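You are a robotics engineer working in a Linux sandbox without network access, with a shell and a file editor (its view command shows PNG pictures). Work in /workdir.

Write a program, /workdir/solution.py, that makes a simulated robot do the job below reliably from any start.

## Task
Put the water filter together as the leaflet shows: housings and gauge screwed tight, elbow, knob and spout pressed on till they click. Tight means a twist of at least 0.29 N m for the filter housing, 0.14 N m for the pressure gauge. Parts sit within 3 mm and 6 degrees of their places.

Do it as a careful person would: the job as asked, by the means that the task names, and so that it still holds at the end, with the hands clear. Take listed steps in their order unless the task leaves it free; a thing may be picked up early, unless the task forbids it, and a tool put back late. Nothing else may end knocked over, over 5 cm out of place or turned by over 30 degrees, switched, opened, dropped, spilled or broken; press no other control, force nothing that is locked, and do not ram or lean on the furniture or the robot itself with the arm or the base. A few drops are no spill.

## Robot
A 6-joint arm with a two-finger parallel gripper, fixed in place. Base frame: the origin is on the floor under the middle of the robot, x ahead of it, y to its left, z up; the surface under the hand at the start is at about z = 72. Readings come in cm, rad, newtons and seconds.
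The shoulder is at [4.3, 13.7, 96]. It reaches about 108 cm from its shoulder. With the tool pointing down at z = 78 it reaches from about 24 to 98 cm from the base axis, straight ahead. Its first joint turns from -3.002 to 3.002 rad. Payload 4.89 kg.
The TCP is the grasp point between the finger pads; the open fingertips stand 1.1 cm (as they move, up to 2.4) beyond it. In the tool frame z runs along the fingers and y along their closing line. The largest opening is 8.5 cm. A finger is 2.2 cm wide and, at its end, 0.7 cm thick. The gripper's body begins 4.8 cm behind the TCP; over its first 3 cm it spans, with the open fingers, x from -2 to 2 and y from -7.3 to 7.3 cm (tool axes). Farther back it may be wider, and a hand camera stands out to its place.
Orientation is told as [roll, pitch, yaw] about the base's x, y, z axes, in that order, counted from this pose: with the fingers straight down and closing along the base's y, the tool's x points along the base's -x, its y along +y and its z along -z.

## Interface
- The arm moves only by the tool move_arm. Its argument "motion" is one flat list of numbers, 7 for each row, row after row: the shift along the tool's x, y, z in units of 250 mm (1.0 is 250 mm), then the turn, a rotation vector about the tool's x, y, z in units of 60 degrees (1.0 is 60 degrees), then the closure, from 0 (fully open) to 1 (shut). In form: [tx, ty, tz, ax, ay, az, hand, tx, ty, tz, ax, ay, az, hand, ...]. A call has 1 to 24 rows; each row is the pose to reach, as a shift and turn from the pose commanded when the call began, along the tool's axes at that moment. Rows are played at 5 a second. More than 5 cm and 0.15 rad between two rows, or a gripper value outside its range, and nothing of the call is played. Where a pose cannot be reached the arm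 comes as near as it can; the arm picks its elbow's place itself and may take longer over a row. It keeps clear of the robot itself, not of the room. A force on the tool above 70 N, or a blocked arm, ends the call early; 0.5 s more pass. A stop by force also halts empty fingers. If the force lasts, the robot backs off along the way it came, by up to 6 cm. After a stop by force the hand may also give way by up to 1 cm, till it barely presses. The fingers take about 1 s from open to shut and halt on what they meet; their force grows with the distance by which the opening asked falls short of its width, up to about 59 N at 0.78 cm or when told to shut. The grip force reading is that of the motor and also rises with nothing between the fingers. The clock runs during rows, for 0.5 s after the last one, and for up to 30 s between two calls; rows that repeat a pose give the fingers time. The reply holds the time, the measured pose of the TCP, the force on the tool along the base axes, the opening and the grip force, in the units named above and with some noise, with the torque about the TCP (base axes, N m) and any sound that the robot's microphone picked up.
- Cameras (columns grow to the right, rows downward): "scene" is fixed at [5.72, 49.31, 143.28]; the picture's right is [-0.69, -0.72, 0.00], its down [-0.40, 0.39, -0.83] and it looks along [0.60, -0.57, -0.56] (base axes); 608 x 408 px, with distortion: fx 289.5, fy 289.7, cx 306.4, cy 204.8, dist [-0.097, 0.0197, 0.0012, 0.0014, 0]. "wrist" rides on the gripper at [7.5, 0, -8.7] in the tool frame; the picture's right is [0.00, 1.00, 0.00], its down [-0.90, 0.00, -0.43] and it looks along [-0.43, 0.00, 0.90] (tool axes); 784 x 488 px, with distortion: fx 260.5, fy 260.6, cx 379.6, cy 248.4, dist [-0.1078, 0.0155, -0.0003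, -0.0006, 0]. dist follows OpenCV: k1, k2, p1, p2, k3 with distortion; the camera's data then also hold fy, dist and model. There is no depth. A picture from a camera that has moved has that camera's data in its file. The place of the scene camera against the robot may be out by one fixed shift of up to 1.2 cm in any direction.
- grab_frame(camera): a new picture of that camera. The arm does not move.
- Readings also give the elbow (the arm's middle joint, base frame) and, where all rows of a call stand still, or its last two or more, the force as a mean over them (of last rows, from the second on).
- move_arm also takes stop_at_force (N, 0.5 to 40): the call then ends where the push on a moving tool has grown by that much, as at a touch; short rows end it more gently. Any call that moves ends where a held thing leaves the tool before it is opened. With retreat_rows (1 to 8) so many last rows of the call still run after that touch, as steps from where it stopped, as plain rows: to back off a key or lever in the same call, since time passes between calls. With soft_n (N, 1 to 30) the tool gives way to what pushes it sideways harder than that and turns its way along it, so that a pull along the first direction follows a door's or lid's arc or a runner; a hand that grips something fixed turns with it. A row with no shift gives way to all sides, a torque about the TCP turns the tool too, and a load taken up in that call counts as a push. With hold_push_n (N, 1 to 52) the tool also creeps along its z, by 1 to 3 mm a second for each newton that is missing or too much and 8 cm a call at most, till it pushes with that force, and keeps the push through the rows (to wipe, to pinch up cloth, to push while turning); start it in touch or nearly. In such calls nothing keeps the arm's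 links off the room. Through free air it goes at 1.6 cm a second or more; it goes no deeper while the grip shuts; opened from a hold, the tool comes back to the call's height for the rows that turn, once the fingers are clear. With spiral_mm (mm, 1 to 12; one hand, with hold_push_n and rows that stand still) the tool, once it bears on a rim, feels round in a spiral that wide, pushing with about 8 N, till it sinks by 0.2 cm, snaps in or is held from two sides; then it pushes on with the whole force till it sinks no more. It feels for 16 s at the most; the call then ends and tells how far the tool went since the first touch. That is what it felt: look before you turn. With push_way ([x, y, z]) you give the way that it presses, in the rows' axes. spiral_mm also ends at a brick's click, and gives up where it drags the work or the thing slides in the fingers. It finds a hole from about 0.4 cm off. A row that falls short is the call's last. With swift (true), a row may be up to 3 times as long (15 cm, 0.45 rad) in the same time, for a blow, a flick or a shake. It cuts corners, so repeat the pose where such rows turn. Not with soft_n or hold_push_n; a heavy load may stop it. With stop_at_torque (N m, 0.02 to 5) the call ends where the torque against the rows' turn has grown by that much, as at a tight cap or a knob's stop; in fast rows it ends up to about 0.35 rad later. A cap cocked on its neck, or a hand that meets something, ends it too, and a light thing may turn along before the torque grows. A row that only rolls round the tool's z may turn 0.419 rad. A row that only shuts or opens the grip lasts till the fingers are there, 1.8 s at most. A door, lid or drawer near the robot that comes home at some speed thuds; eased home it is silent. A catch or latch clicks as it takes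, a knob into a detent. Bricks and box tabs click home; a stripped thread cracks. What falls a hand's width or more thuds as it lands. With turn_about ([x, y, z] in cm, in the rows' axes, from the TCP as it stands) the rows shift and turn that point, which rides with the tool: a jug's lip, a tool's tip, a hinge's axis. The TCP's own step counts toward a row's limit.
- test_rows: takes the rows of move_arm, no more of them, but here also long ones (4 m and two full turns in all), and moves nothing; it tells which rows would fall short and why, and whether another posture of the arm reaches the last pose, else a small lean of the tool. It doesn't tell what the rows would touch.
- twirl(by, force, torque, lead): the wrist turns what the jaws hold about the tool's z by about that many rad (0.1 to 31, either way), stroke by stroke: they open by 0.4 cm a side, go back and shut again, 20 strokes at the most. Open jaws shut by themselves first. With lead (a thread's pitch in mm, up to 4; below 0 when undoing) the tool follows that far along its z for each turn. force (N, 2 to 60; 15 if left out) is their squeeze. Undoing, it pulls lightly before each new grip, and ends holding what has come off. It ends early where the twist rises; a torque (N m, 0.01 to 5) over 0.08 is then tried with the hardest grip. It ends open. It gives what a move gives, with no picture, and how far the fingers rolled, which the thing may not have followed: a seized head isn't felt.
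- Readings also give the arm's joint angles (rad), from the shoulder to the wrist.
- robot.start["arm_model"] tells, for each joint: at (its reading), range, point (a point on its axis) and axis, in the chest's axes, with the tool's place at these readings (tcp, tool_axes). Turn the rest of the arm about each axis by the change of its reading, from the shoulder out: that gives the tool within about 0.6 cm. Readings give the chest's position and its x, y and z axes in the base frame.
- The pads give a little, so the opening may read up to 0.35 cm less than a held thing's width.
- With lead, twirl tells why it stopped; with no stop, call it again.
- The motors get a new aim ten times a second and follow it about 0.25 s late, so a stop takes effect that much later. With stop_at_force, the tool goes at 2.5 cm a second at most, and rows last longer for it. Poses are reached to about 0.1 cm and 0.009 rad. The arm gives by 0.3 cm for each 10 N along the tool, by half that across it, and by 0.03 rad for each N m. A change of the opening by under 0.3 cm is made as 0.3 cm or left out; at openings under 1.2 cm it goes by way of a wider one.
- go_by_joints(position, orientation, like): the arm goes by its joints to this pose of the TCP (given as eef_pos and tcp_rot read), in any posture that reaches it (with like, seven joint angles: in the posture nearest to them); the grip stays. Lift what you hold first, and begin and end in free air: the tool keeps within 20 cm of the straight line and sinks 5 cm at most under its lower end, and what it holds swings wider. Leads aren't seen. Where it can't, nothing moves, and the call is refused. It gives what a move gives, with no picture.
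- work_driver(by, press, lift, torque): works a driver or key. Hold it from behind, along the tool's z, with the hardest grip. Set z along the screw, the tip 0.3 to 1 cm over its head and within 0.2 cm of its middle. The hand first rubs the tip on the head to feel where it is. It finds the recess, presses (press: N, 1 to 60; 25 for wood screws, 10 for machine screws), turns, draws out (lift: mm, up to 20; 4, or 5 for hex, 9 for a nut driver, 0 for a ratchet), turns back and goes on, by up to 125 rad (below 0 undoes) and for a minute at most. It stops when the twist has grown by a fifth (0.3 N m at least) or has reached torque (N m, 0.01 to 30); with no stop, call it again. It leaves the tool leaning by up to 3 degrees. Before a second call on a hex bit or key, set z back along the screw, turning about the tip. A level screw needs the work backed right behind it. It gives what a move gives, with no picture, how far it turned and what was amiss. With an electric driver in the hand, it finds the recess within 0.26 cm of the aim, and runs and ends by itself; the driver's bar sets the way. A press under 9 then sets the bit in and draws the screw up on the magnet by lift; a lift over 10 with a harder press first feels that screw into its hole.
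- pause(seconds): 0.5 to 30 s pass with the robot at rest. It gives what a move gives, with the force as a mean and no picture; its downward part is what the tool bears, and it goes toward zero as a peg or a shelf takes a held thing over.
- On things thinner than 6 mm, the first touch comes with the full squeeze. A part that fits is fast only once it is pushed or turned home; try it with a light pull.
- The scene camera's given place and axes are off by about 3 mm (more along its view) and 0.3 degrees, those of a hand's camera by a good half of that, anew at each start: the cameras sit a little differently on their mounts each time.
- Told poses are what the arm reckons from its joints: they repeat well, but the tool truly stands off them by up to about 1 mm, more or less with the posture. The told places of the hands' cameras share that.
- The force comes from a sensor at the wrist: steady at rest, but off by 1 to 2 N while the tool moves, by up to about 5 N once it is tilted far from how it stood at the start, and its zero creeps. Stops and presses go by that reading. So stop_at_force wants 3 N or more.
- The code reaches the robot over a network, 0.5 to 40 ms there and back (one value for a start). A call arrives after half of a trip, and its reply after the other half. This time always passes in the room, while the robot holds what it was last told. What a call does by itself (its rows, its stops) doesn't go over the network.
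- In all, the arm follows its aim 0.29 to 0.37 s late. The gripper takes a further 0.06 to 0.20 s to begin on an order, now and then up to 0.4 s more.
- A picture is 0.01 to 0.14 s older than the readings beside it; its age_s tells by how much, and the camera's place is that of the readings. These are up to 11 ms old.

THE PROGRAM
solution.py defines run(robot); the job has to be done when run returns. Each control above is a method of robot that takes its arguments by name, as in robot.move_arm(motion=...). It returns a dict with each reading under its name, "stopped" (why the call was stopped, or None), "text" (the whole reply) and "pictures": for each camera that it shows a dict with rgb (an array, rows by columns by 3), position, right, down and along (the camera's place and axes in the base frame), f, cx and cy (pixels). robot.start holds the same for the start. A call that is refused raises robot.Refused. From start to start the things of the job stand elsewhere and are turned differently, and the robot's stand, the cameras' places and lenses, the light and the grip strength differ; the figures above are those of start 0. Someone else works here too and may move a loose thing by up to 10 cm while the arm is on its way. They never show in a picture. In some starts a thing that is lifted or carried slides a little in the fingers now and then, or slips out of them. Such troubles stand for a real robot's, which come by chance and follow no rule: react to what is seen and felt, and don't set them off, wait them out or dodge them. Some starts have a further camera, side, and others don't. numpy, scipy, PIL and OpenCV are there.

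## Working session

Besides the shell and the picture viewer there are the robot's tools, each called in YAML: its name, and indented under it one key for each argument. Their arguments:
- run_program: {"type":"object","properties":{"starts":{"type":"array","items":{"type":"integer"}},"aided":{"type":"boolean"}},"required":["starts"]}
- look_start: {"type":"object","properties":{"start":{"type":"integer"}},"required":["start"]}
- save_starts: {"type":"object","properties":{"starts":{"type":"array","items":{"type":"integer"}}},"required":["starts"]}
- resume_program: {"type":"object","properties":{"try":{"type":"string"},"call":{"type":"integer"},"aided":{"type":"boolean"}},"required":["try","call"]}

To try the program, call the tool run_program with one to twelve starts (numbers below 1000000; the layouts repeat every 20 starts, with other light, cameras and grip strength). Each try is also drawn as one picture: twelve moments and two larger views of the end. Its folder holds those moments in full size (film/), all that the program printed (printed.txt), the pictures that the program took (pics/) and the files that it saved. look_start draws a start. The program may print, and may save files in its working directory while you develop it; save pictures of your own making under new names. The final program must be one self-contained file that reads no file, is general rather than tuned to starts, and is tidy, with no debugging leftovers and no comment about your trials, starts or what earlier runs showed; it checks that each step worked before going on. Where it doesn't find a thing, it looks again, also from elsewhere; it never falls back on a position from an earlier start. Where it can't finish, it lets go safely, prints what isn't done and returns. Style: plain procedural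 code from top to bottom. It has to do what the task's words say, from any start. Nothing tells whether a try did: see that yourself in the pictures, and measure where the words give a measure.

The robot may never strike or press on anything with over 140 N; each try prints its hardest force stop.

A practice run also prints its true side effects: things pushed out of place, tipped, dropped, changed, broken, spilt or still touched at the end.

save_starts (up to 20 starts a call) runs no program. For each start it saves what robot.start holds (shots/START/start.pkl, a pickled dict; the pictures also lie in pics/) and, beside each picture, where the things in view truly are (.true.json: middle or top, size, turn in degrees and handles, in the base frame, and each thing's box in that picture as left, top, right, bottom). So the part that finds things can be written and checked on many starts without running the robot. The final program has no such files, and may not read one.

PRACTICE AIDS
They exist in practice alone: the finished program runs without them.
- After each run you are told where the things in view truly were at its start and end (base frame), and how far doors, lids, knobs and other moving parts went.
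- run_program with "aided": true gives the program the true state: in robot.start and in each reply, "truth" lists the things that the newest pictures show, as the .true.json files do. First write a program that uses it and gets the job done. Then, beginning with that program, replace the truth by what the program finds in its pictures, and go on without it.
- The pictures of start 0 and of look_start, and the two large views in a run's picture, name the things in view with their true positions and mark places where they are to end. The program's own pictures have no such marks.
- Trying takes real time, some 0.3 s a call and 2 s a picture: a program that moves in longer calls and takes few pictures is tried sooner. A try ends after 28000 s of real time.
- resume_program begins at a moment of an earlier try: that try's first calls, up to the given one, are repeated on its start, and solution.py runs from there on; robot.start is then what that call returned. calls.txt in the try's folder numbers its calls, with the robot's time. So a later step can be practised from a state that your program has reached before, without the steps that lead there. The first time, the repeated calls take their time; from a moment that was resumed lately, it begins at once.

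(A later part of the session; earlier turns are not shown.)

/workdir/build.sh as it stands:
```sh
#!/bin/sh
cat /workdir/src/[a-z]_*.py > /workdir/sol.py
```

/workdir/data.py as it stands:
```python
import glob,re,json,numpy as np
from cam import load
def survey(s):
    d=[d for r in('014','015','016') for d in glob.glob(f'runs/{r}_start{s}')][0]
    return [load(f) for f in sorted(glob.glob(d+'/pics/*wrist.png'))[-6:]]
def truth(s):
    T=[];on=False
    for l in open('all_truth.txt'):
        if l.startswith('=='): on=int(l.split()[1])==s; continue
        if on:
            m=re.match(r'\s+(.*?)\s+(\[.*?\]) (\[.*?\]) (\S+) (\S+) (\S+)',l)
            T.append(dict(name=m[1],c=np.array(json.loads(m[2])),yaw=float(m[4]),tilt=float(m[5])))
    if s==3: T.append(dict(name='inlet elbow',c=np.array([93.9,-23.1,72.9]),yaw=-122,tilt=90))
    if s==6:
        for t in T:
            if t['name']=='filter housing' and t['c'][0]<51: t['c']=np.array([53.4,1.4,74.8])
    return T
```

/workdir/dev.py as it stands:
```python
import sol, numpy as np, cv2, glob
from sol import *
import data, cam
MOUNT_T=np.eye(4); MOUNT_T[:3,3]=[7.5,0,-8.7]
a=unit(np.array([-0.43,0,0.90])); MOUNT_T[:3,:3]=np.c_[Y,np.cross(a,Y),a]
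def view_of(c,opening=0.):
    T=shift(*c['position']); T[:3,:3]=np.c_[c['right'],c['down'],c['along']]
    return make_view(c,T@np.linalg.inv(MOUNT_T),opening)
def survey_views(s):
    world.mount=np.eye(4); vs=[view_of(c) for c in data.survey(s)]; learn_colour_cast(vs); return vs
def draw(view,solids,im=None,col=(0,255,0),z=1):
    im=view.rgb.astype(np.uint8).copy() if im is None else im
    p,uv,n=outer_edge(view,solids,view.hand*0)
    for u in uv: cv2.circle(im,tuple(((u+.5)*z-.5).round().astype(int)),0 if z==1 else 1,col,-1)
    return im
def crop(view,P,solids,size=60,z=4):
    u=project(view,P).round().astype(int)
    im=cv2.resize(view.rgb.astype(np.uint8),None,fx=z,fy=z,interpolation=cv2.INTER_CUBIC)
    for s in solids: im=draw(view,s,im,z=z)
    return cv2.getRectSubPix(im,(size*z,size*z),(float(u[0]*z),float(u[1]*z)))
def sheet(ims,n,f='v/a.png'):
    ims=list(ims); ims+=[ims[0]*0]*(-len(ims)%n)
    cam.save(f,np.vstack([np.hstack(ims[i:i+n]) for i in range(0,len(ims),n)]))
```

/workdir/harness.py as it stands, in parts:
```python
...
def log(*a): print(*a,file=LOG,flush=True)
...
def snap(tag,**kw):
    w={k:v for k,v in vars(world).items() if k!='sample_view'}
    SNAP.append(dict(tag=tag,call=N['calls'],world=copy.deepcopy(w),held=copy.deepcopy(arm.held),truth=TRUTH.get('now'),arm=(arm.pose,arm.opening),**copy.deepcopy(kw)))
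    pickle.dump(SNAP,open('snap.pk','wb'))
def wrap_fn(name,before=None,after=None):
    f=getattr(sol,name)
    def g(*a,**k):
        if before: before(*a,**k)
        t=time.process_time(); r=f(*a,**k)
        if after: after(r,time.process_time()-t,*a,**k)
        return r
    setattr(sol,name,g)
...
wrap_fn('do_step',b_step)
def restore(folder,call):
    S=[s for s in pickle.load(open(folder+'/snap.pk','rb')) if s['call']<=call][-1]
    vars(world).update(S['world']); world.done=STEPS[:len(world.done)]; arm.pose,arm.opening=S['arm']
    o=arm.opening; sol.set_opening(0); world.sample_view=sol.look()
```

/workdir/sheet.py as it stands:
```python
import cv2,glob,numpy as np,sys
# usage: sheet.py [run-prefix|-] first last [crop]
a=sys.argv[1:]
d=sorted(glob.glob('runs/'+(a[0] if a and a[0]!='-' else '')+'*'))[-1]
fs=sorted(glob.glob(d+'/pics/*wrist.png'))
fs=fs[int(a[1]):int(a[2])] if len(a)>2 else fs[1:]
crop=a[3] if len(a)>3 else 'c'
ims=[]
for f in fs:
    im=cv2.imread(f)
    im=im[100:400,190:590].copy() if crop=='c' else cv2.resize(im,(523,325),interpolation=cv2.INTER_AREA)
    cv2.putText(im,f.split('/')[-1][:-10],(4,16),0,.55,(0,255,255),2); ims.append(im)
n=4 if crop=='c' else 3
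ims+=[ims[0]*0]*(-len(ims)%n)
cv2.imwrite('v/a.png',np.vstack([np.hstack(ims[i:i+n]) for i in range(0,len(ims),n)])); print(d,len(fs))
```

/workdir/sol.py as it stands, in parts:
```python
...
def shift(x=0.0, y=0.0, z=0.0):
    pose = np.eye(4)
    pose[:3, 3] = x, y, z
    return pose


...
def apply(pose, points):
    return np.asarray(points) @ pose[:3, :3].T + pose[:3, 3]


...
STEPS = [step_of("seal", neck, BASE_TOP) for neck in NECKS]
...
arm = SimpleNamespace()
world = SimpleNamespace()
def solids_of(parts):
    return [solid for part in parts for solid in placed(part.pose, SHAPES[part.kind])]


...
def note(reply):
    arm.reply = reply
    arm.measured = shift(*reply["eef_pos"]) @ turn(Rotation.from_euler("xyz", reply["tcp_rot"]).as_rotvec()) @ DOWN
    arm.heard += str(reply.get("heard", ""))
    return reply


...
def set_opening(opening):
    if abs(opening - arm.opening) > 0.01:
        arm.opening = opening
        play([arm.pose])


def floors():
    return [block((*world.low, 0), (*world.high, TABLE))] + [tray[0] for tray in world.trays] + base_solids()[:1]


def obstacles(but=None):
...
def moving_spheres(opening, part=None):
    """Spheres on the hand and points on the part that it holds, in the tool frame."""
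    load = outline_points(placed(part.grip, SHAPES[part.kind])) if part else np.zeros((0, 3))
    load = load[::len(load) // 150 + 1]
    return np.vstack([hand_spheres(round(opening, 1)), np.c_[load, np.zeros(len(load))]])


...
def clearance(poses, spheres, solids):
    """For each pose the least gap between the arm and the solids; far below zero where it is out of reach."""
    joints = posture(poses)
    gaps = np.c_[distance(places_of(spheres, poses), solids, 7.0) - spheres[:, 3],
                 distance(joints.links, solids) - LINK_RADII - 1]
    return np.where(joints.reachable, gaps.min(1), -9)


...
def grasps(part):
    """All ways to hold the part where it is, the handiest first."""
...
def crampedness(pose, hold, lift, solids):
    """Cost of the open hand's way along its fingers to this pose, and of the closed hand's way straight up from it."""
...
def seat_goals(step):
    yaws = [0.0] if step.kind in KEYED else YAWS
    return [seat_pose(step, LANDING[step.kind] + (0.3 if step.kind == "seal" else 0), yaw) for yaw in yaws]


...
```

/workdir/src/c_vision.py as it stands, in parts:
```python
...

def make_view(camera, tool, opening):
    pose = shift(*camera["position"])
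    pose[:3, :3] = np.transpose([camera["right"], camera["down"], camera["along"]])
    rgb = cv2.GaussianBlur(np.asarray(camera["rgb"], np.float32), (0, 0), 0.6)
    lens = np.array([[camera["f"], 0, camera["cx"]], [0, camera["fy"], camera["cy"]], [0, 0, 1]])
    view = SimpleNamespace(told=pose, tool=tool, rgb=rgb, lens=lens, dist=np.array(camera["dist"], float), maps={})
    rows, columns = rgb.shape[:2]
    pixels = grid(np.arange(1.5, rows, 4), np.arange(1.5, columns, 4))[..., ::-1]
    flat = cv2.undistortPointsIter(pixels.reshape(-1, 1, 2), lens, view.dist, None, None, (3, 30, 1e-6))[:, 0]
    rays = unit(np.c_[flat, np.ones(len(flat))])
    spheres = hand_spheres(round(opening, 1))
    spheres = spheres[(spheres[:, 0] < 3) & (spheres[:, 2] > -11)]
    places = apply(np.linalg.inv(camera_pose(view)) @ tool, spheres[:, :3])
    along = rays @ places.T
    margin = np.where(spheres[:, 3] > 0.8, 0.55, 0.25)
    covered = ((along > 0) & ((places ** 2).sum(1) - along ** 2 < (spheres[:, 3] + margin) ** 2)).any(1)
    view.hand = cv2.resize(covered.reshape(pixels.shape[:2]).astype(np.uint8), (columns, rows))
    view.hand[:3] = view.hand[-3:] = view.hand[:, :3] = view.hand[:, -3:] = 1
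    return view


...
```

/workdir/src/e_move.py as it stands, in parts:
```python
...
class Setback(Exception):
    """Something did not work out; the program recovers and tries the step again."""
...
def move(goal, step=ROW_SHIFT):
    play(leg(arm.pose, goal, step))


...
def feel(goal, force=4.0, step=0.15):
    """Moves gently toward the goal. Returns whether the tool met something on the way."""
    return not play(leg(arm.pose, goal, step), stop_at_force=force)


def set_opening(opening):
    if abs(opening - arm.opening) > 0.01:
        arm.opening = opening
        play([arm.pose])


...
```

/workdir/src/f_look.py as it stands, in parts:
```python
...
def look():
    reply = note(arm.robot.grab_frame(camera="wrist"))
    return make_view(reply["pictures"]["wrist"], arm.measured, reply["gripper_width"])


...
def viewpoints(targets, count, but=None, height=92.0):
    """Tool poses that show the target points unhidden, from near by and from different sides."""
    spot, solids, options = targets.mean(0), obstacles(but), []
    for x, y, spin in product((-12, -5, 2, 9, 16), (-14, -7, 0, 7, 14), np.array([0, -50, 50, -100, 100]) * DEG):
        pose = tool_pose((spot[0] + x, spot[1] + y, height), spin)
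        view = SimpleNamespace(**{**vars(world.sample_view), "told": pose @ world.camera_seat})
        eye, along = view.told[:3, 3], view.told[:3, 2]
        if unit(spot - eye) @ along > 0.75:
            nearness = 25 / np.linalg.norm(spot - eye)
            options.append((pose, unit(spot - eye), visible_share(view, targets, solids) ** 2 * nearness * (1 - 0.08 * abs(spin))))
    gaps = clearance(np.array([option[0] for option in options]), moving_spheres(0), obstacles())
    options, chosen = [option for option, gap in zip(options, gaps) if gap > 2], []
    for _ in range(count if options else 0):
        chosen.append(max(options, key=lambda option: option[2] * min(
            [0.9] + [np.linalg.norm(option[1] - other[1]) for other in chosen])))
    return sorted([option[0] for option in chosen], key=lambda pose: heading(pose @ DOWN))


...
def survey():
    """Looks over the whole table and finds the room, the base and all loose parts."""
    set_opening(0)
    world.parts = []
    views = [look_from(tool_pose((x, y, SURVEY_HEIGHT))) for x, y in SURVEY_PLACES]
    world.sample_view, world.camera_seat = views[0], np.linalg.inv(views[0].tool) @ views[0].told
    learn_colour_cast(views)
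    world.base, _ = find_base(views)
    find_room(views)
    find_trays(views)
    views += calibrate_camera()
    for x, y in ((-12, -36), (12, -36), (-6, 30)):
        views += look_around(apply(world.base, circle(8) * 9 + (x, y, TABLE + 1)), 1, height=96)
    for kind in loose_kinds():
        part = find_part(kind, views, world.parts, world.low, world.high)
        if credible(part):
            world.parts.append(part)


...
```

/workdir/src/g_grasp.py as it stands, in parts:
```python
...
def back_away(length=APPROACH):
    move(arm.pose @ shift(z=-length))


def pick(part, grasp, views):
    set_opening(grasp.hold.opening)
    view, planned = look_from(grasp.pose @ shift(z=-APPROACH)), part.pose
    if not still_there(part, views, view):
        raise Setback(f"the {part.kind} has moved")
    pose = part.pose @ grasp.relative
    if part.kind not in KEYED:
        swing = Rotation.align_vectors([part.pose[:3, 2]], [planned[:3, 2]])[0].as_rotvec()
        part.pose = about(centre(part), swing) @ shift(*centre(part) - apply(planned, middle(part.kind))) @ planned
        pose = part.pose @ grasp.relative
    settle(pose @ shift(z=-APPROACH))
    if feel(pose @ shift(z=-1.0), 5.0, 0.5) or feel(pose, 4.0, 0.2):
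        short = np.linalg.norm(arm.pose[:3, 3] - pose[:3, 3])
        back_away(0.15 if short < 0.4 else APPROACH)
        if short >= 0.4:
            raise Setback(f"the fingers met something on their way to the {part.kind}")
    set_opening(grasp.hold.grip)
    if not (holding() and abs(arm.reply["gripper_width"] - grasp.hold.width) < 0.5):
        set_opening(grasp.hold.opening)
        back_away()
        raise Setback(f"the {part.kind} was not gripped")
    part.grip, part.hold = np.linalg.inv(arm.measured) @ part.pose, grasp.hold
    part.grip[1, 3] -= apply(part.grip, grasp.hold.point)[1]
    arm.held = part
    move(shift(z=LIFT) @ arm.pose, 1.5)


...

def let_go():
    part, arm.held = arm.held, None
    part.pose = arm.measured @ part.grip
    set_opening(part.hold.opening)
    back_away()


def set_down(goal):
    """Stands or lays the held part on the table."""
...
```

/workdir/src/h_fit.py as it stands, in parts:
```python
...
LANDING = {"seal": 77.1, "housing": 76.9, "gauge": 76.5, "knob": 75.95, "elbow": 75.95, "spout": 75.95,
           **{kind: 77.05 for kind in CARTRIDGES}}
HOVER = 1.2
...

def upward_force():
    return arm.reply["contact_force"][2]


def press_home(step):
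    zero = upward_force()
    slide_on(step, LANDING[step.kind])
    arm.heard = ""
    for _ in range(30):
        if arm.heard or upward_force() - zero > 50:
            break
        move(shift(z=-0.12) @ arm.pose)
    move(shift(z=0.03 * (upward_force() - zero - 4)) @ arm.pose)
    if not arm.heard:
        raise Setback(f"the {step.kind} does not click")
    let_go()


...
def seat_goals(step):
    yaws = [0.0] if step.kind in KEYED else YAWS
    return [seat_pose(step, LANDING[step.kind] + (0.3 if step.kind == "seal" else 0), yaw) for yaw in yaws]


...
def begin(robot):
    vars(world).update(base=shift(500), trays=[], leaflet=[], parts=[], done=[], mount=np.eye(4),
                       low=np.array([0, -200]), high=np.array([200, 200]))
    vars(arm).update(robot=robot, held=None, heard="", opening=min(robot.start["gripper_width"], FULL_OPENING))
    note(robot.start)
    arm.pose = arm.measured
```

```bash
cd /workdir && python3 - <<'F'
p='/workdir/src/f_look.py'; s=open(p).read()
s=s.replace('''    reply = note(arm.robot.grab_frame(camera="wrist"))
    return make_view(reply["pictures"]["wrist"], arm.measured, reply["gripper_width"])''','''    camera = arm.robot.grab_frame(camera="wrist")["pictures"]["wrist"]
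    return make_view(camera, told_pose(camera) @ np.linalg.inv(arm.camera_seat), arm.reply["gripper_width"])''')
s=s.replace("world.sample_view, world.camera_seat = views[0], np.linalg.inv(views[0].tool) @ views[0].told","world.sample_view = views[0]").replace("world.camera_seat","arm.camera_seat")
open(p,'w').write(s)
p='/workdir/src/c_vision.py'; s=open(p).read()
s=s.replace('''def make_view(camera, tool, opening):
    pose = shift(*camera["position"])
    pose[:3, :3] = np.transpose([camera["right"], camera["down"], camera["along"]])
''','''def told_pose(camera):
    pose = shift(*camera["position"])
    pose[:3, :3] = Rotation.from_matrix(np.transpose([camera["right"], camera["down"], camera["along"]])).as_matrix()
    return pose


def make_view(camera, tool, opening):
''').replace("view = SimpleNamespace(told=pose, tool=tool, rgb=rgb, lens=lens, dist=np.array(camera[\"dist\"], float), maps={})","view = SimpleNamespace(told=told_pose(camera), tool=tool, rgb=rgb, lens=lens, dist=np.array(camera[\"dist\"]), maps={})")
open(p,'w').write(s)
p='/workdir/src/h_fit.py'; s=open(p).read()
s=s.replace('''    arm.pose = arm.measured


''','''    arm.pose = arm.measured
    arm.camera_seat = np.linalg.inv(arm.pose) @ told_pose(robot.start["pictures"]["wrist"])


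''')
open(p,'w').write(s)
F
./build.sh; cat > L <<'F'
#!/bin/sh
# L [runprefix] : log without move lines
d=$(ls -d /workdir/runs/${1:-}* | tail -1); echo $d; grep -v '^    [#p]' $d/log.txt
F
chmod +x L
```

```text
(no output)
```

run_program:
  starts: [2]
  aided: true

```text
start 2: the program ran to its end; ended at 90 s after 44 calls; force stops 0; side effects: none; picture: runs/018_start2/film.png
truly, at the start (base frame, cm): filter base middle [71.8, 9.4, 75.4], turned -90.0 degrees; housing seal middle [59.0, 43.9, 73.6], turned -88.0 degrees; sediment cartridge middle [58.2, -37.4, 77.2], turned 45.0 degrees; housing seal middle [59.3, 36.8, 73.6], turned -88.0 degrees; carbon cartridge middle [74.6, -27.3, 77.8], turned -170.0 degrees; housing seal middle [59.5, 29.7, 73.6], turned -88.0 degrees; softener cartridge middle [92.5, -13.9, 77.2], turned -165.0 degrees; filter housing middle [74.7, 37.7, 75.4], turned -119.0 degrees; filter housing middle [67.3, 37.1, 79.0], turned -88.0 degrees; filter housing middle [54.3, 14.9, 74.8], turned 152.0 degrees; inlet elbow middle [82.7, -31.4, 72.9], turned 92.0 degrees; pressure gauge middle [55.7, -0.6, 73.7], turned -73.0 degrees; valve knob middle [70.7, -14.1, 73.7], turned -156.0 degrees; swan spout middle [62.7, -15.0, 73.4], turned -38.0 degrees; draining tray middle [63.7, -20.6, 72.9], turned -90.0 degrees; leaflet middle [89.2, 12.4, 85.3], turned -90.0 degrees
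truly, at the end (base frame, cm): filter base middle [71.8, 9.4, 75.4], turned -90.0 degrees; housing seal middle [59.0, 43.9, 73.6], turned -88.0 degrees; sediment cartridge middle [58.2, -37.4, 77.2], turned 45.0 degrees; housing seal middle [59.3, 36.8, 73.6], turned -88.0 degrees; carbon cartridge middle [74.6, -27.3, 77.8], turned -170.0 degrees; housing seal middle [59.5, 29.7, 73.6], turned -88.0 degrees; softener cartridge middle [92.5, -13.9, 77.2], turned -165.0 degrees; filter housing middle [74.7, 37.7, 75.4], turned -119.0 degrees; filter housing middle [67.3, 37.1, 79.0], turned -88.0 degrees; filter housing middle [54.3, 14.9, 74.8], turned 152.0 degrees; inlet elbow middle [82.7, -31.4, 72.9], turned 92.0 degrees; pressure gauge middle [55.7, -0.6, 73.7], turned -73.0 degrees; valve knob middle [70.7, -14.1, 73.7], turned -156.0 degrees; swan spout middle [62.7, -15.0, 73.4], turned -38.0 degrees; draining tray middle [63.8, 37.0, 72.7], turned -88.0 degrees
Setback('the seal cannot be gripped')
44 18 37.542109764
```

```bash
cd /workdir && ./L
```

```text
/workdir/runs/018_start2
SURVEY 35s base [71.86 9.45] -0.28 ([71.8, 9.4, 75.4], -90.0) mount [0.04 0.41 -0.46] [0.11 0.24 0.06]
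   soft2.03 knob2.26 elbo2.17 hous2.46 hous2.05 hous1.74 carb1.92 seal2.17 seal2.14 seal2.08 sedi1.61 gaug2.09 spou1.05
STEP 0 seal call 36 cpu 36
INSPECT 1s seal c[59.47 29.75 73.64] tilt 0.3 head 0.9 ERR[-0.03 0.05 0.04] ttilt 0.0 tyaw -88.0 merit 2.18 sup 0.59 agr 0.81 [16, 17, 18]
PLAN none 0.9s
PLAN none 0.2s
PLAN none 0.1s
Traceback (most recent call last):
  File "solution.py", line 6, in run
    for step in STEPS[:7]: sol.do_step(step,0)
                           ~~~~~~~~~~~^^^^^^^^
  File "/workdir/harness.py", line 41, in g
    t=time.process_time(); r=f(*a,**k)
                             ~^^^^^^^^
  File "/workdir/sol.py", line 1403, in do_step
  File "/workdir/sol.py", line 1398, in fetch
    raise Setback(f"the {step.kind} cannot be gripped")
sol.Setback: the seal cannot be gripped
```

```bash
cd /workdir && cat > off.py <<'F'
"""offline access to a run"""
import sol, numpy as np, cv2, glob, pickle, cam, sys, copy, time
from sol import *
from dev import crop, sheet, draw
f2=lambda v:'['+' '.join('%.2f'%x for x in np.ravel(v))+']'
class Run:
    def __init__(s,pre):
        s.d=sorted(glob.glob('/workdir/runs/'+pre+'*'))[-1]; s.snaps=pickle.load(open(s.d+'/snap.pk','rb')); s.V={v['n']:v for v in pickle.load(open(s.d+'/views.pk','rb'))}
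        s.files=sorted(f for f in glob.glob(s.d+'/pics/*wrist.png') if not f.split('/')[-1].startswith('000'))
    def view(s,n):
        v=s.V[n]; r=make_view(cam.load(s.files[n-1]),v['tool'],v['opening']); r.n=n; r.truth=v['truth']; return r
    def load(s,snap):
        vars(world).update(copy.deepcopy(snap['world'])); arm.held=None; arm.pose,arm.opening=snap['arm']; arm.reply={'gripper_width':arm.opening}
        part=snap.get('part') or snap['held']
        if part is not None:
            same=[p for p in world.parts if p.kind==part.kind]
            part=min(same,key=lambda p:abs(p.pose-part.pose).sum()) if same else part
            if snap['held'] is not None: arm.held=part
        return part,[s.view(n) for n in snap.get('views',[])]
    def tagged(s,tag,kind=None): return [x for x in s.snaps if x['tag']==tag and (kind is None or (x.get('part') or x['held']).kind==kind)]
F
ls runs/018_start2/pics | head -8; python3 - <<'F'
from off import *
print(np.load('mount2.npy'))
R=Run('018'); p,vs=R.load(R.tagged('inspect')[0])
G=grasps(p); print(len(G)); so=obstacles(p)
g=G[0]; print(g.pose.round(2))
way = np.array([g.pose @ shift(z=-back) for back in (0, 1.5, 3)])
print(clearance(way, moving_spheres(g.hold.opening), solids_of([p])), crampedness(g.pose,g.hold,3,so))
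goals=seat_goals(STEPS[0]); print([crampedness(x@g.relative,g.hold,3,so) for x in goals])
F
```

```text
000_scene.json
000_scene.png
000_wrist.json
000_wrist.png
003_wrist.json
003_wrist.png
006_wrist.json
006_wrist.png
[ 0.09029969  0.37407528 -0.42289964  0.00146536  0.00186187  0.00078306]
30
[[-0.92 -0.4   0.   58.47]
 [-0.4   0.92 -0.   32.07]
 [ 0.   -0.   -1.   75.96]
 [ 0.    0.    0.    1.  ]]
[0.39998723 1.22774565 2.65518   ] inf
[inf, inf, inf, inf, inf, inf, inf, inf, inf, inf, inf, inf, inf, inf, inf, inf, inf, inf, inf, inf, inf, inf, inf, inf]
```

```bash
cd /workdir && python3 - <<'F'
from off import *
R=Run('018'); p,vs=R.load(R.tagged('inspect')[0])
G=grasps(p); so=obstacles(p)
for g in G[:30:5]:
  sp=moving_spheres(1.8)
  print(clearance(g.pose[None],sp,floors()),[(i,clearance(g.pose[None],sp,[s])[0].round(2)) for i,s in enumerate(so) if clearance(g.pose[None],sp,[s])[0]<1.5])
P=seat_goals(STEPS[0])[0]@g.relative; print(P.round(2),clearance(P[None],sp,floors()),[(i,clearance(P[None],sp,[s])[0].round(2)) for i,s in enumerate(so) if clearance(P[None],sp,[s])[0]<1.5])
print(world.low,world.high,[ (s[0][:3,3].round(1),s[1]) for s in so[:4]])
F
```

```text
[0.87709307] [(42, np.float64(1.39)), (43, np.float64(0.53)), (44, np.float64(0.17)), (45, np.float64(0.39)), (46, np.float64(1.4))]
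[0.87669436] [(6, np.float64(0.38))]
[0.88614765] [(6, np.float64(0.46))]
[0.85936317] [(31, np.float64(0.07))]
[0.85944246] [(31, np.float64(-1.25)), (45, np.float64(1.42)), (46, np.float64(1.31)), (47, np.float64(1.42))]
[0.88538192] [(6, np.float64(-0.0))]
[[ 0.92 -0.39  0.   73.62]
 [-0.39 -0.92 -0.   15.91]
 [ 0.   -0.   -1.   79.98]
 [ 0.    0.    0.    1.  ]] [1.9898363] [(15, np.float64(0.49)), (16, np.float64(0.01))]
[ 19.71423213 -44.52637443] [98.71423213 51.77362557] [(array([ 44.2, -54.2, 100. ]), array([ 74.5 ,  10.35, 100.  ])), (array([108.6,  28.6, 100. ]), array([ 10.15,  73.15, 100.  ])), (array([87. , 12.3, 85.2]), array([ 0.35      , 21.        , 15.22538998])), (array([89.1, 12.3, 72.2]), array([ 9.65, 21.  ,  0.25]))]
```

```bash
cd /workdir && python3 - <<'F'
p='/workdir/src/h_fit.py'; s=open(p).read()
s=s.replace('LANDING[step.kind] + (0.3 if step.kind == "seal" else 0)','ENTRY["seal"] + HOVER if step.kind == "seal" else LANDING[step.kind]')
s=s.replace('''    let_go()
    set_opening(4.9)''','''    let_go(1.4)
    set_opening(4.9)''')
open(p,'w').write(s)
p='/workdir/src/g_grasp.py'; s=open(p).read()
s=s.replace("def let_go():","def let_go(opening=None):").replace("    set_opening(part.hold.opening)\n    back_away()\n\n\ndef set_down","    set_opening(opening or part.hold.opening)\n    back_away()\n\n\ndef set_down")
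open(p,'w').write(s)
F
./build.sh
```

```text
(no output)
```

run_program:
  starts: [2]
  aided: true

```text
start 2: the program ran to its end; ended at 106 s after 56 calls; force stops 0; side effects: none; picture: runs/019_start2/film.png
truly, at the start (base frame, cm): filter base middle [71.8, 9.4, 75.4], turned -90.0 degrees; housing seal middle [59.0, 43.9, 73.6], turned -88.0 degrees; sediment cartridge middle [58.2, -37.4, 77.2], turned 45.0 degrees; housing seal middle [59.3, 36.8, 73.6], turned -88.0 degrees; carbon cartridge middle [74.6, -27.3, 77.8], turned -170.0 degrees; housing seal middle [59.5, 29.7, 73.6], turned -88.0 degrees; softener cartridge middle [92.5, -13.9, 77.2], turned -165.0 degrees; filter housing middle [74.7, 37.7, 75.4], turned -119.0 degrees; filter housing middle [67.3, 37.1, 79.0], turned -88.0 degrees; filter housing middle [54.3, 14.9, 74.8], turned 152.0 degrees; inlet elbow middle [82.7, -31.4, 72.9], turned 92.0 degrees; pressure gauge middle [55.7, -0.6, 73.7], turned -73.0 degrees; valve knob middle [70.7, -14.1, 73.7], turned -156.0 degrees; swan spout middle [62.7, -15.0, 73.4], turned -38.0 degrees; draining tray middle [63.7, -20.6, 72.9], turned -90.0 degrees; leaflet middle [89.2, 12.4, 85.3], turned -90.0 degrees
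truly, at the end (base frame, cm): filter base middle [71.8, 9.4, 75.4], turned -90.0 degrees; housing seal middle [59.0, 43.9, 73.6], turned -88.0 degrees; sediment cartridge middle [58.2, -37.4, 77.2], turned 45.0 degrees; housing seal middle [59.3, 36.8, 73.6], turned -88.0 degrees; housing seal middle [59.6, 29.7, 73.6], turned -86.0 degrees; softener cartridge middle [92.5, -13.9, 77.2], turned -165.0 degrees; filter housing middle [73.3, 38.1, 75.4], turned 165.0 degrees; filter housing middle [67.3, 37.1, 79.0], turned -88.0 degrees; filter housing middle [54.3, 14.9, 74.8], turned 152.0 degrees; pressure gauge middle [55.7, -0.6, 73.7], turned -73.0 degrees; swan spout middle [62.7, -15.0, 73.4], turned -38.0 degrees; draining tray middle [63.8, 37.0, 72.7], turned -88.0 degrees; leaflet middle [89.2, 12.4, 85.3], turned -90.0 degrees
Setback('the seal was not gripped')
56 19 35.391021427
```

```bash
cd /workdir && ./L
```

```text
/workdir/runs/019_start2
SURVEY 34s base [71.86 9.45] -0.28 ([71.8, 9.4, 75.4], -90.0) mount [0.04 0.39 -0.47] [0.07 0.24 0.07]
   soft2.03 knob2.25 elbo2.18 hous2.45 hous2.05 hous1.73 carb1.93 seal2.18 seal2.13 seal2.09 sedi1.61 gaug2.09 spou1.05
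STEP 0 seal call 39 cpu 34
INSPECT 1s seal c[59.49 29.76 73.66] tilt 0.2 head 0.1 ERR[-0.01 0.06 0.06] ttilt 0.0 tyaw -88.0 merit 2.16 sup 0.57 agr 0.81 [16, 17, 18]
PLAN 0.1s hold [-2.34 0.97 0.25] cost 0.05 tilt 0 spin 68 -> [74.61 18.24 80.00] tilt 0 spin 7
HOVER True seal c[59.49 29.74 73.66] tilt 0.4 head -0.0 ERR[-0.01 0.04 0.06] ttilt 0.0 tyaw -88.0 sup 0.56 19
Traceback (most recent call last):
  File "solution.py", line 6, in run
    for step in STEPS[:7]: sol.do_step(step,0)
                           ~~~~~~~~~~~^^^^^^^^
  File "/workdir/harness.py", line 41, in g
    t=time.process_time(); r=f(*a,**k)
                             ~^^^^^^^^
  File "/workdir/sol.py", line 1403, in do_step
  File "/workdir/sol.py", line 1395, in fetch
  File "/workdir/sol.py", line 1166, in pick
    raise Setback(f"the {part.kind} was not gripped")
sol.Setback: the seal was not gripped
```

```bash
cd /workdir && wc -l src/*.py; tail -n +56 runs/019_start2/log.txt | grep '^    #'; python3 sheet.py 019 -4 99 f
```

```text
  186 src/a_geometry.py
   60 src/b_arm.py
  269 src/c_vision.py
  258 src/d_find.py
  155 src/e_move.py
  119 src/f_look.py
  172 src/g_grasp.py
  206 src/h_fit.py
 1425 total
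    #51 2  [57.11 30.62 81.03] r [0.29 0.00 67.49] F [-0.40 0.30 1.50] M [-0.05 -0.06 0.01] w 1.79 0.0  
    #52 9 {'stop_at_force': 5.0} [57.14 30.62 77.08] r [0.29 0.00 67.49] F [-0.70 -0.70 0.70] M [0.09 -0.10 0.02] w 1.79 0.1  
    #53 5 {'stop_at_force': 4.0} [57.14 30.63 76.04] r [0.29 0.00 67.49] F [-0.20 0.80 0.50] M [-0.10 -0.03 0.02] w 1.79 0.2  
    #54 1  [57.13 30.61 76.25] r [0.29 0.11 67.49] F [-1.70 -0.30 5.60] M [-0.02 -0.05 -0.02] w 0.0 51.7  
    #55 1  [57.13 30.61 76.26] r [0.29 0.00 67.49] F [0.10 0.60 1.40] M [-0.09 0.01 0.02] w 1.79 0.0  
    #56 2  [57.12 30.62 81.02] r [0.63 -0.11 67.49] F [0.10 0.30 0.30] M [-0.06 0.01 0.00] w 1.79 0.1  
runs/019_start2 4
```

View /workdir/v/a.png

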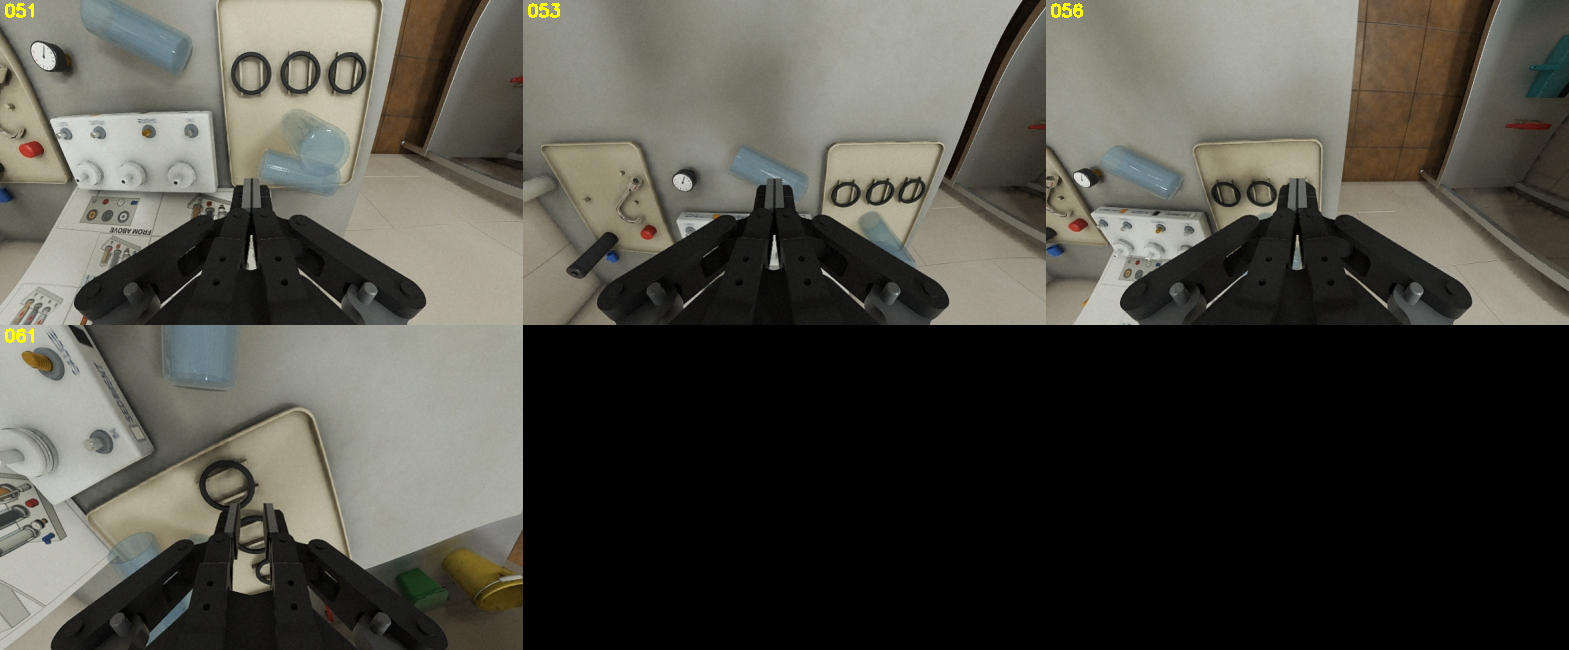

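```bash
cd /workdir && python3 - <<'F'
p='/workdir/src/g_grasp.py'; s=open(p).read()
old=s[s.index("    if feel(pose @ shift(z=-1.0), 5.0, 0.5) or"):s.index("    set_opening(grasp.hold.grip)")]
new='''    zero, extra = upward_force(), 0.35 if part.kind == "seal" else 0.0
    if feel(pose @ shift(z=-1.0), 5.0, 0.5) or feel(pose @ shift(z=extra), 3.5, 0.15):
        if apply(np.linalg.inv(pose), arm.pose[:3, 3])[2] < -0.4:
            back_away()
            raise Setback(f"the fingers met something on their way to the {part.kind}")
    ease_off(zero, 0.5)
'''
s=s.replace(old,new)
open(p,'w').write(s)
p='/workdir/src/h_fit.py'; s=open(p).read()
s=s.replace('''def upward_force():
    return arm.reply["contact_force"][2]


''','').replace("    move(shift(z=0.03 * (upward_force() - zero - 4)) @ arm.pose)\n","    ease_off(zero, 4)\n")
open(p,'w').write(s)
p='/workdir/src/e_move.py'; s=open(p).read()
s=s.replace('''def set_opening(''','''def upward_force():
    return arm.reply["contact_force"][2]


def ease_off(zero, rest):
    """Rises till the tool presses down with no more than the given force."""
    if upward_force() - zero > rest + 1.5:
        move(shift(z=0.03 * (upward_force() - zero - rest)) @ arm.pose)


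def set_opening(''')
open(p,'w').write(s)
p='/workdir/harness.py'; s=open(p).read()
s=s.replace("def restore","""def a_play(r,t,poses,**k):
    log('    #   e',f2(arm.measured[:3,3]-poses[-1][:3,3]),f2(np.degrees(Rotation.from_matrix(arm.measured[:3,:3]@poses[-1][:3,:3].T).as_rotvec())))
wrap_fn('play',after=a_play)
def restore""")
open(p,'w').write(s)
F
./build.sh
```

```text
(no output)
```

run_program:
  starts: [2]
  aided: true

```text
start 2: the program ran to its end; ended at 434 s after 256 calls; force stops 0; side effects: none; picture: runs/020_start2/film.png
truly, at the start (base frame, cm): filter base middle [71.8, 9.4, 75.4], turned -90.0 degrees; housing seal middle [59.0, 43.9, 73.6], turned -88.0 degrees; sediment cartridge middle [58.2, -37.4, 77.2], turned 45.0 degrees; housing seal middle [59.3, 36.8, 73.6], turned -88.0 degrees; carbon cartridge middle [74.6, -27.3, 77.8], turned -170.0 degrees; housing seal middle [59.5, 29.7, 73.6], turned -88.0 degrees; softener cartridge middle [92.5, -13.9, 77.2], turned -165.0 degrees; filter housing middle [74.7, 37.7, 75.4], turned -119.0 degrees; filter housing middle [67.3, 37.1, 79.0], turned -88.0 degrees; filter housing middle [54.3, 14.9, 74.8], turned 152.0 degrees; inlet elbow middle [82.7, -31.4, 72.9], turned 92.0 degrees; pressure gauge middle [55.7, -0.6, 73.7], turned -73.0 degrees; valve knob middle [70.7, -14.1, 73.7], turned -156.0 degrees; swan spout middle [62.7, -15.0, 73.4], turned -38.0 degrees; draining tray middle [63.7, -20.6, 72.9], turned -90.0 degrees; leaflet middle [89.2, 12.4, 85.3], turned -90.0 degrees
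truly, at the end (base frame, cm): filter base middle [71.8, 9.4, 75.4], turned -90.0 degrees; housing seal middle [74.5, 0.6, 75.7], turned -101.0 degrees; sediment cartridge middle [35.6, 15.4, 77.2], turned -16.0 degrees; housing seal middle [74.6, 9.3, 75.7], turned -72.0 degrees; carbon cartridge middle [74.6, -27.3, 77.8], turned -170.0 degrees; housing seal middle [74.6, 18.2, 75.7], turned -149.0 degrees; softener cartridge middle [92.5, -13.9, 77.2], turned -165.0 degrees; filter housing middle [73.4, 38.1, 75.4], turned 165.0 degrees; filter housing middle [67.3, 37.1, 79.0], turned -88.0 degrees; filter housing middle [54.3, 14.9, 74.8], turned 152.0 degrees; inlet elbow middle [82.7, -31.4, 72.9], turned 92.0 degrees; pressure gauge middle [55.7, -0.6, 73.7], turned -73.0 degrees; valve knob middle [70.7, -14.1, 73.7], turned -156.0 degrees; swan spout middle [62.7, -15.0, 73.4], turned -38.0 degrees; draining tray middle [63.8, 37.0, 72.7], turned -88.0 degrees
Setback('the sediment cannot be brought upright')
256 50 46.129235139
```

```bash
cd /workdir && ./L
```

```text
/workdir/runs/020_start2
SURVEY 37s base [71.86 9.47] -0.19 ([71.8, 9.4, 75.4], -90.0) mount [0.03 0.39 -0.47] [0.09 0.28 -0.02]
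   soft2.03 knob2.25 elbo2.15 hous2.44 hous2.03 hous1.71 carb1.92 seal2.17 seal2.15 seal2.05 sedi1.59 gaug2.07 spou1.06
STEP 0 seal call 34 cpu 37
INSPECT 1s seal c[59.47 29.75 73.63] tilt 0.2 head 0.6 ERR[-0.03 0.05 0.03] ttilt 0.0 tyaw -88.0 merit 2.18 sup 0.57 agr 0.81 [16, 17, 18]
PLAN 0.1s hold [-2.34 0.97 0.25] cost 0.05 tilt 0 spin 68 -> [74.59 18.26 80.00] tilt 0 spin 7
HOVER True seal c[59.47 29.74 73.64] tilt 0.6 head 0.1 ERR[-0.03 0.04 0.04] ttilt 0.0 tyaw -88.0 sup 0.57 19
GRIP 20 sup 0.4128480503386115 d [0.01 0.00 0.05] rot [-0.00 0.22 0.00] 
   nominal seal c[74.55 18.23 80.25] tilt 0.4 head -60.2 ERR[0.05 0.03 0.05] ttilt 1.0 tyaw -149.0 
   fitted  seal c[74.54 18.23 80.20] tilt 0.6 head -60.2 ERR[0.04 0.03 -0.00] ttilt 1.0 tyaw -149.0
STEP 1 seal call 68 cpu 39
INSPECT 1s seal c[59.22 36.88 73.62] tilt 0.1 head 0.8 ERR[-0.08 0.08 0.02] ttilt 0.0 tyaw -88.0 merit 2.14 sup 0.57 agr 0.80 [21, 22, 23]
PLAN 0.0s hold [-0.97 -2.34 0.25] cost 0.04 tilt 0 spin -22 -> [74.56 9.46 80.00] tilt 0 spin -8
HOVER True seal c[59.21 36.89 73.63] tilt 0.2 head 1.4 ERR[-0.09 0.09 0.03] ttilt 0.0 tyaw -88.0 sup 0.57 24
GRIP 25 sup 0.43797190357705 d [0.04 -0.00 -0.02] rot [0.00 0.83 -0.00] 
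   nominal seal c[74.55 9.48 80.37] tilt 0.3 head 14.8 ERR[0.05 0.08 -0.03] ttilt 1.0 tyaw -72.0 
   fitted  seal c[74.50 9.49 80.39] tilt 0.9 head 14.8 ERR[0.00 0.09 -0.01] ttilt 1.0 tyaw -72.0
STEP 2 seal call 103 cpu 40
INSPECT 1s seal c[58.96 44.02 73.65] tilt 0.2 head 0.2 ERR[-0.04 0.12 0.05] ttilt 0.0 tyaw -88.0 merit 2.15 sup 0.59 agr 0.80 [26, 27, 28]
PLAN 0.0s hold [-0.00 -2.53 0.25] cost 0.03 tilt 0 spin 0 -> [74.53 0.66 80.00] tilt 0 spin -15
HOVER True seal c[58.95 44.01 73.66] tilt 0.5 head -0.3 ERR[-0.05 0.11 0.06] ttilt 0.0 tyaw -88.0 sup 0.57 29
GRIP 30 sup 0.43736998250426945 d [0.03 -0.00 -0.01] rot [0.00 0.70 -0.00] 
   nominal seal c[74.52 0.75 80.28] tilt 0.2 head -15.5 ERR[0.02 0.15 -0.02] ttilt 1.0 tyaw -102.0 
   fitted  seal c[74.49 0.76 80.28] tilt 0.8 head -15.5 ERR[-0.01 0.16 -0.02] ttilt 1.0 tyaw -102.0
STEP 3 sediment call 140 cpu 41
INSPECT 1s sediment c[58.22 -37.34 77.08] tilt 0.1 head 0.1 ERR[0.02 0.06 -0.12] ttilt 0.0 tyaw 45.0 merit 1.91 sup 0.74 agr 0.70 [31, 32, 33]
PLAN none 0.0s
PLAN 0.1s hold [0.00 0.00 8.40] cost 0.04 tilt 12 spin -45 -> [35.71 15.46 72.00] tilt 12 spin -105
HOVER True sediment c[58.22 -37.35 77.08] tilt 0.2 head 0.5 ERR[0.02 0.05 -0.12] ttilt 0.0 tyaw 45.0 sup 0.74 34
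GRIP 35 sup 0.7220347975445666 d [-0.17 0.00 0.04] rot [0.00 0.01 -0.00] 
   nominal sediment c[35.66 15.43 80.24] tilt 0.3 head -59.9 ERR[-0.04 0.13 -0.16] ttilt 0.0 tyaw -15.0 
   fitted  sediment c[35.62 15.27 80.23] tilt 0.3 head -59.9 ERR[-0.08 -0.03 -0.17] ttilt 0.0 tyaw -15.0
INSPECT 1s sediment c[35.73 15.56 77.11] tilt 0.3 head -58.5 ERR[-0.07 0.06 -0.09] ttilt 0.0 tyaw -15.0 merit 1.49 sup 0.66 agr 0.50 [36, 37, 38]
PLAN none 0.0s
PLAN 0.1s hold [0.00 0.00 8.40] cost 0.04 tilt 12 spin -0 -> [37.71 1.46 72.00] tilt 12 spin -17
HOVER True sediment c[35.74 15.56 77.11] tilt 0.3 head -56.0 ERR[-0.06 0.06 -0.09] ttilt 0.0 tyaw -15.0 sup 0.67 39
GRIP 40 sup 0.6494495095263075 d [-0.06 0.00 0.05] rot [-0.01 -0.41 -0.00] 
   nominal sediment c[37.75 1.52 80.37] tilt 0.2 head -75.1 ERR[-0.05 0.02 -0.13] ttilt 0.0 tyaw -32.0 
   fitted  sediment c[37.79 1.51 80.31] tilt 0.4 head -75.1 ERR[-0.01 0.01 -0.19] ttilt 0.0 tyaw -32.0
INSPECT 1s sediment c[37.72 1.56 77.15] tilt 0.1 head -0.1 ERR[0.02 0.06 -0.05] ttilt 0.0 tyaw -32.0 merit 1.53 sup 0.58 agr 0.59 [41, 42, 43]
PLAN none 0.0s
PLAN 0.1s hold [0.00 0.00 8.40] cost 0.04 tilt 12 spin -15 -> [35.71 15.46 72.00] tilt 12 spin -0
HOVER True sediment c[37.74 1.56 77.11] tilt 0.1 head 0.5 ERR[0.04 0.06 -0.09] ttilt 0.0 tyaw -32.0 sup 0.64 44
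GRIP 45 sup 0.6709442031531135 d [-0.07 0.00 0.07] rot [-0.01 -0.50 -0.00] 
   nominal sediment c[35.66 15.45 80.31] tilt 0.2 head 15.2 ERR[-0.04 0.05 -0.09] ttilt 0.0 tyaw -16.0 
   fitted  sediment c[35.71 15.45 80.23] tilt 0.4 head 15.3 ERR[0.01 0.05 -0.17] ttilt 0.0 tyaw -16.0
INSPECT 1s sediment c[35.52 15.47 77.15] tilt 0.1 head -0.1 ERR[0.02 0.07 -0.05] ttilt 0.0 tyaw -16.0 merit 1.51 sup 0.66 agr 0.51 [46, 47, 48]
PLAN none 0.0s
PLAN 0.1s hold [0.00 0.00 8.40] cost 0.04 tilt 12 spin -0 -> [35.71 15.46 72.00] tilt 12 spin -0
HOVER True sediment c[35.54 15.46 77.11] tilt 0.1 head 0.3 ERR[0.04 0.06 -0.09] ttilt 0.0 tyaw -16.0 sup 0.70 49
GRIP 50 sup 0.6527953778270511 d [-0.11 0.00 0.14] rot [-0.01 -0.20 -0.00] 
   nominal sediment c[35.68 15.44 80.30] tilt 0.1 head -0.0 ERR[-0.02 0.04 -0.10] ttilt 0.0 tyaw -16.0 
   fitted  sediment c[35.76 15.44 80.13] tilt 0.3 head -0.0 ERR[0.06 0.04 -0.27] ttilt 0.0 tyaw -16.0
Traceback (most recent call last):
  File "solution.py", line 6, in run
    for step in STEPS[:7]: sol.do_step(step,0)
                           ~~~~~~~~~~~^^^^^^^^
  File "/workdir/harness.py", line 41, in g
    t=time.process_time(); r=f(*a,**k)
                             ~^^^^^^^^
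  File "/workdir/sol.py", line 1410, in do_step
  File "/workdir/sol.py", line 1406, in fetch
    raise Setback(f"the {step.kind} cannot be brought upright")
sol.Setback: the sediment cannot be brought upright
```

```bash
cd /workdir && awk '/^STEP 1/,/^STEP 2/' runs/020_start2/log.txt | grep '^    #' | cut -c5-150
```

```text
#69 1  [74.51 18.26 83.03] r [-0.11 0.23 90.18] F [-0.60 0.80 -0.40] M [-0.12 -0.09 -0.02] w 0.0 49.5  
#   e [-0.03 -0.02 -0.04] [-0.06 -0.11 0.52]
#70 3  [74.51 18.26 90.93] r [-0.23 0.23 90.18] F [-0.20 0.60 -0.30] M [-0.09 -0.01 -0.01] w 0.0 49.5  
#   e [-0.03 -0.02 -0.07] [-0.06 -0.23 0.52]
#71 14  [68.07 36.99 91.95] r [0.00 -0.40 0.29] F [-0.70 0.20 -0.10] M [-0.07 -0.09 0.01] w 0.0 50.4  
#   e [-0.19 -0.01 -0.05] [0.00 -0.40 0.29]
#72 2  [68.12 36.96 91.96] r [0.00 -0.29 0.40] F [-0.80 0.20 -0.30] M [-0.06 -0.12 0.01] w 0.0 49.7  
#   e [-0.14 -0.04 -0.04] [0.00 -0.29 0.40]
#73 2  [68.26 37.00 92.04] r [0.23 0.11 -0.11] F [0.00 -0.40 0.30] M [0.05 0.02 -0.01] w 0.0 49.9  
#   e [0.00 -0.00 0.04] [0.23 0.11 -0.11]
#75 9  [47.20 23.02 92.04] r [0.23 0.11 -0.11] F [-0.10 0.10 0.30] M [-0.01 -0.02 0.01] w 0.0 49.0  
#   e [-0.06 0.02 0.04] [0.23 0.11 -0.11]
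#77 10  [47.27 51.01 92.08] r [0.11 0.11 -0.11] F [-0.10 -0.50 0.20] M [0.06 -0.02 0.00] w 0.0 49.8  
#   e [0.01 0.01 0.08] [0.11 0.11 -0.11]
#79 1  [47.27 51.01 92.07] r [0.23 0.11 -0.11] F [-0.30 -0.40 0.10] M [0.06 -0.03 0.00] w 1.79 0.2  
#   e [0.01 0.01 0.07] [0.23 0.11 -0.11]
#80 6  [58.31 34.54 91.05] r [0.23 0.29 -21.83] F [-0.10 0.90 0.90] M [-0.13 -0.01 0.01] w 1.79 0.0  
#   e [0.02 0.01 0.05] [0.32 0.18 -0.12]
#81 4  [58.23 34.57 80.94] r [0.11 0.17 -21.83] F [-0.40 -0.10 0.20] M [0.00 -0.05 0.02] w 1.79 0.0  
#   e [-0.06 0.04 -0.00] [0.18 0.11 -0.12]
#83 2  [58.24 34.57 80.97] r [0.11 0.17 -21.83] F [-0.40 -0.20 0.60] M [0.02 -0.05 0.03] w 1.79 0.0  
#   e [-0.05 0.02 0.01] [0.27 0.03 -0.12]
#84 9 {'stop_at_force': 5.0} [58.26 34.55 77.00] r [0.11 0.17 -21.83] F [-0.60 1.10 0.80] M [-0.17 -0.09 0.03] w 1.79 0.0  
#   e [-0.02 0.01 0.04] [0.27 0.03 -0.12]
#85 9 {'stop_at_force': 3.5} [58.26 34.57 75.78] r [0.11 0.17 -21.83] F [0.00 0.80 0.40] M [-0.12 0.00 0.03] w 1.79 0.1 stopped in row 9: the forc
#   e [-0.02 0.03 0.17] [0.27 0.03 -0.12]
#86 1  [58.27 34.58 75.78] r [0.11 0.17 -21.83] F [0.50 0.80 1.00] M [-0.09 0.09 0.04] w 0.8 61.4  
#   e [0.01 0.01 0.00] [0.00 0.00 0.00]
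#87 3  [58.25 34.55 78.78] r [0.11 0.17 -21.83] F [-0.40 0.30 0.30] M [-0.05 -0.07 0.00] w 0.8 61.9  
#   e [-0.01 -0.02 0.00] [0.00 0.00 -0.00]
#88 4  [58.29 34.59 91.02] r [0.11 0.17 -21.83] F [-0.50 0.40 0.70] M [-0.07 -0.06 0.01] w 0.8 61.9  
#   e [0.03 0.02 0.02] [0.00 0.00 -0.00]
#89 10  [74.18 7.01 91.10] r [0.23 0.29 -7.79] F [-0.20 0.60 0.20] M [-0.11 -0.05 0.02] w 0.8 61.6  
#   e [-0.01 0.06 0.10] [0.03 0.28 0.03]
#90 4  [74.22 6.99 82.47] r [0.00 0.00 -7.79] F [-0.40 0.30 1.10] M [-0.03 -0.04 0.01] w 0.8 61.8  
#   e [0.03 0.04 0.07] [-0.24 0.03 0.03]
#92 2  [74.21 6.99 82.48] r [-0.11 -0.52 -7.79] F [-0.70 0.20 0.00] M [-0.04 -0.11 0.02] w 0.8 61.9  
#   e [0.01 0.05 0.10] [-0.31 0.36 0.03]
#93 2  [74.19 6.92 82.39] r [0.17 -1.09 -7.79] F [-0.30 0.60 0.00] M [-0.09 -0.05 0.03] w 0.8 61.8  
#   e [-0.01 -0.02 0.01] [-0.10 -0.25 0.03]
#94 20 {'stop_at_force': 3.0} [74.22 6.89 79.50] r [0.17 -1.09 -7.79] F [0.00 -0.20 0.90] M [0.04 -0.04 0.01] w 0.8 62.2 stopped in row 20: the fo
#   e [0.02 -0.05 0.42] [-0.10 -0.25 0.03]
#95 1  [74.20 6.84 79.51] r [0.17 -1.09 -7.79] F [-0.30 -1.50 0.80] M [-0.16 0.04 0.01] w 1.37 0.1  
#   e [-0.02 -0.05 0.01] [0.00 0.00 0.00]
#96 2  [74.11 6.93 84.46] r [0.17 -1.09 -7.79] F [-0.90 -0.10 -0.10] M [0.02 -0.12 -0.01] w 1.37 0.0  
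#   e [-0.01 0.04 -0.04] [-0.00 0.00 -0.00]
#97 1  [74.11 6.93 84.47] r [0.17 -1.09 -7.79] F [-1.20 -0.50 0.10] M [0.07 -0.18 0.00] w 4.86 0.0  
#   e [-0.01 0.04 -0.03] [-0.00 0.00 -0.00]
#98 3  [74.60 9.52 81.97] r [0.23 0.11 0.00] F [-0.60 0.10 0.60] M [-0.02 -0.09 0.02] w 4.86 0.0  
#   e [0.04 0.06 -0.03] [0.23 0.11 -0.00]
#99 18 {'stop_at_force': 7.0} [74.61 9.54 78.10] r [0.11 0.11 -0.11] F [0.20 0.60 1.90] M [-0.09 -0.06 0.04] w 4.86 0.0 stopped in row 18: the for
#   e [0.05 0.08 0.40] [0.11 0.11 -0.11]
#100 2  [74.52 9.51 83.05] r [0.23 0.11 -0.11] F [-0.70 0.40 0.20] M [-0.07 -0.08 0.00] w 4.86 0.0  
#   e [-0.10 -0.02 -0.05] [0.11 -0.00 -0.00]
#101 15  [74.50 9.43 82.01] r [0.11 -0.11 89.84] F [-0.60 0.50 0.60] M [-0.09 -0.08 0.02] w 4.86 0.1  
#   e [-0.06 -0.03 0.01] [0.11 0.11 -0.16]
#102 18 {'stop_at_force': 7.0} [74.49 9.42 78.07] r [0.11 -0.11 89.84] F [-1.40 -0.10 1.90] M [0.00 -0.15 0.00] w 4.86 0.1 stopped in row 18: the 
#   e [-0.07 -0.04 0.37] [0.11 0.11 -0.16]
#103 2  [74.47 9.44 83.05] r [-0.11 -0.11 90.30] F [-0.40 0.10 -0.10] M [-0.04 -0.03 0.02] w 4.86 0.0  
#   e [-0.03 0.03 -0.02] [0.00 -0.23 0.46]
```

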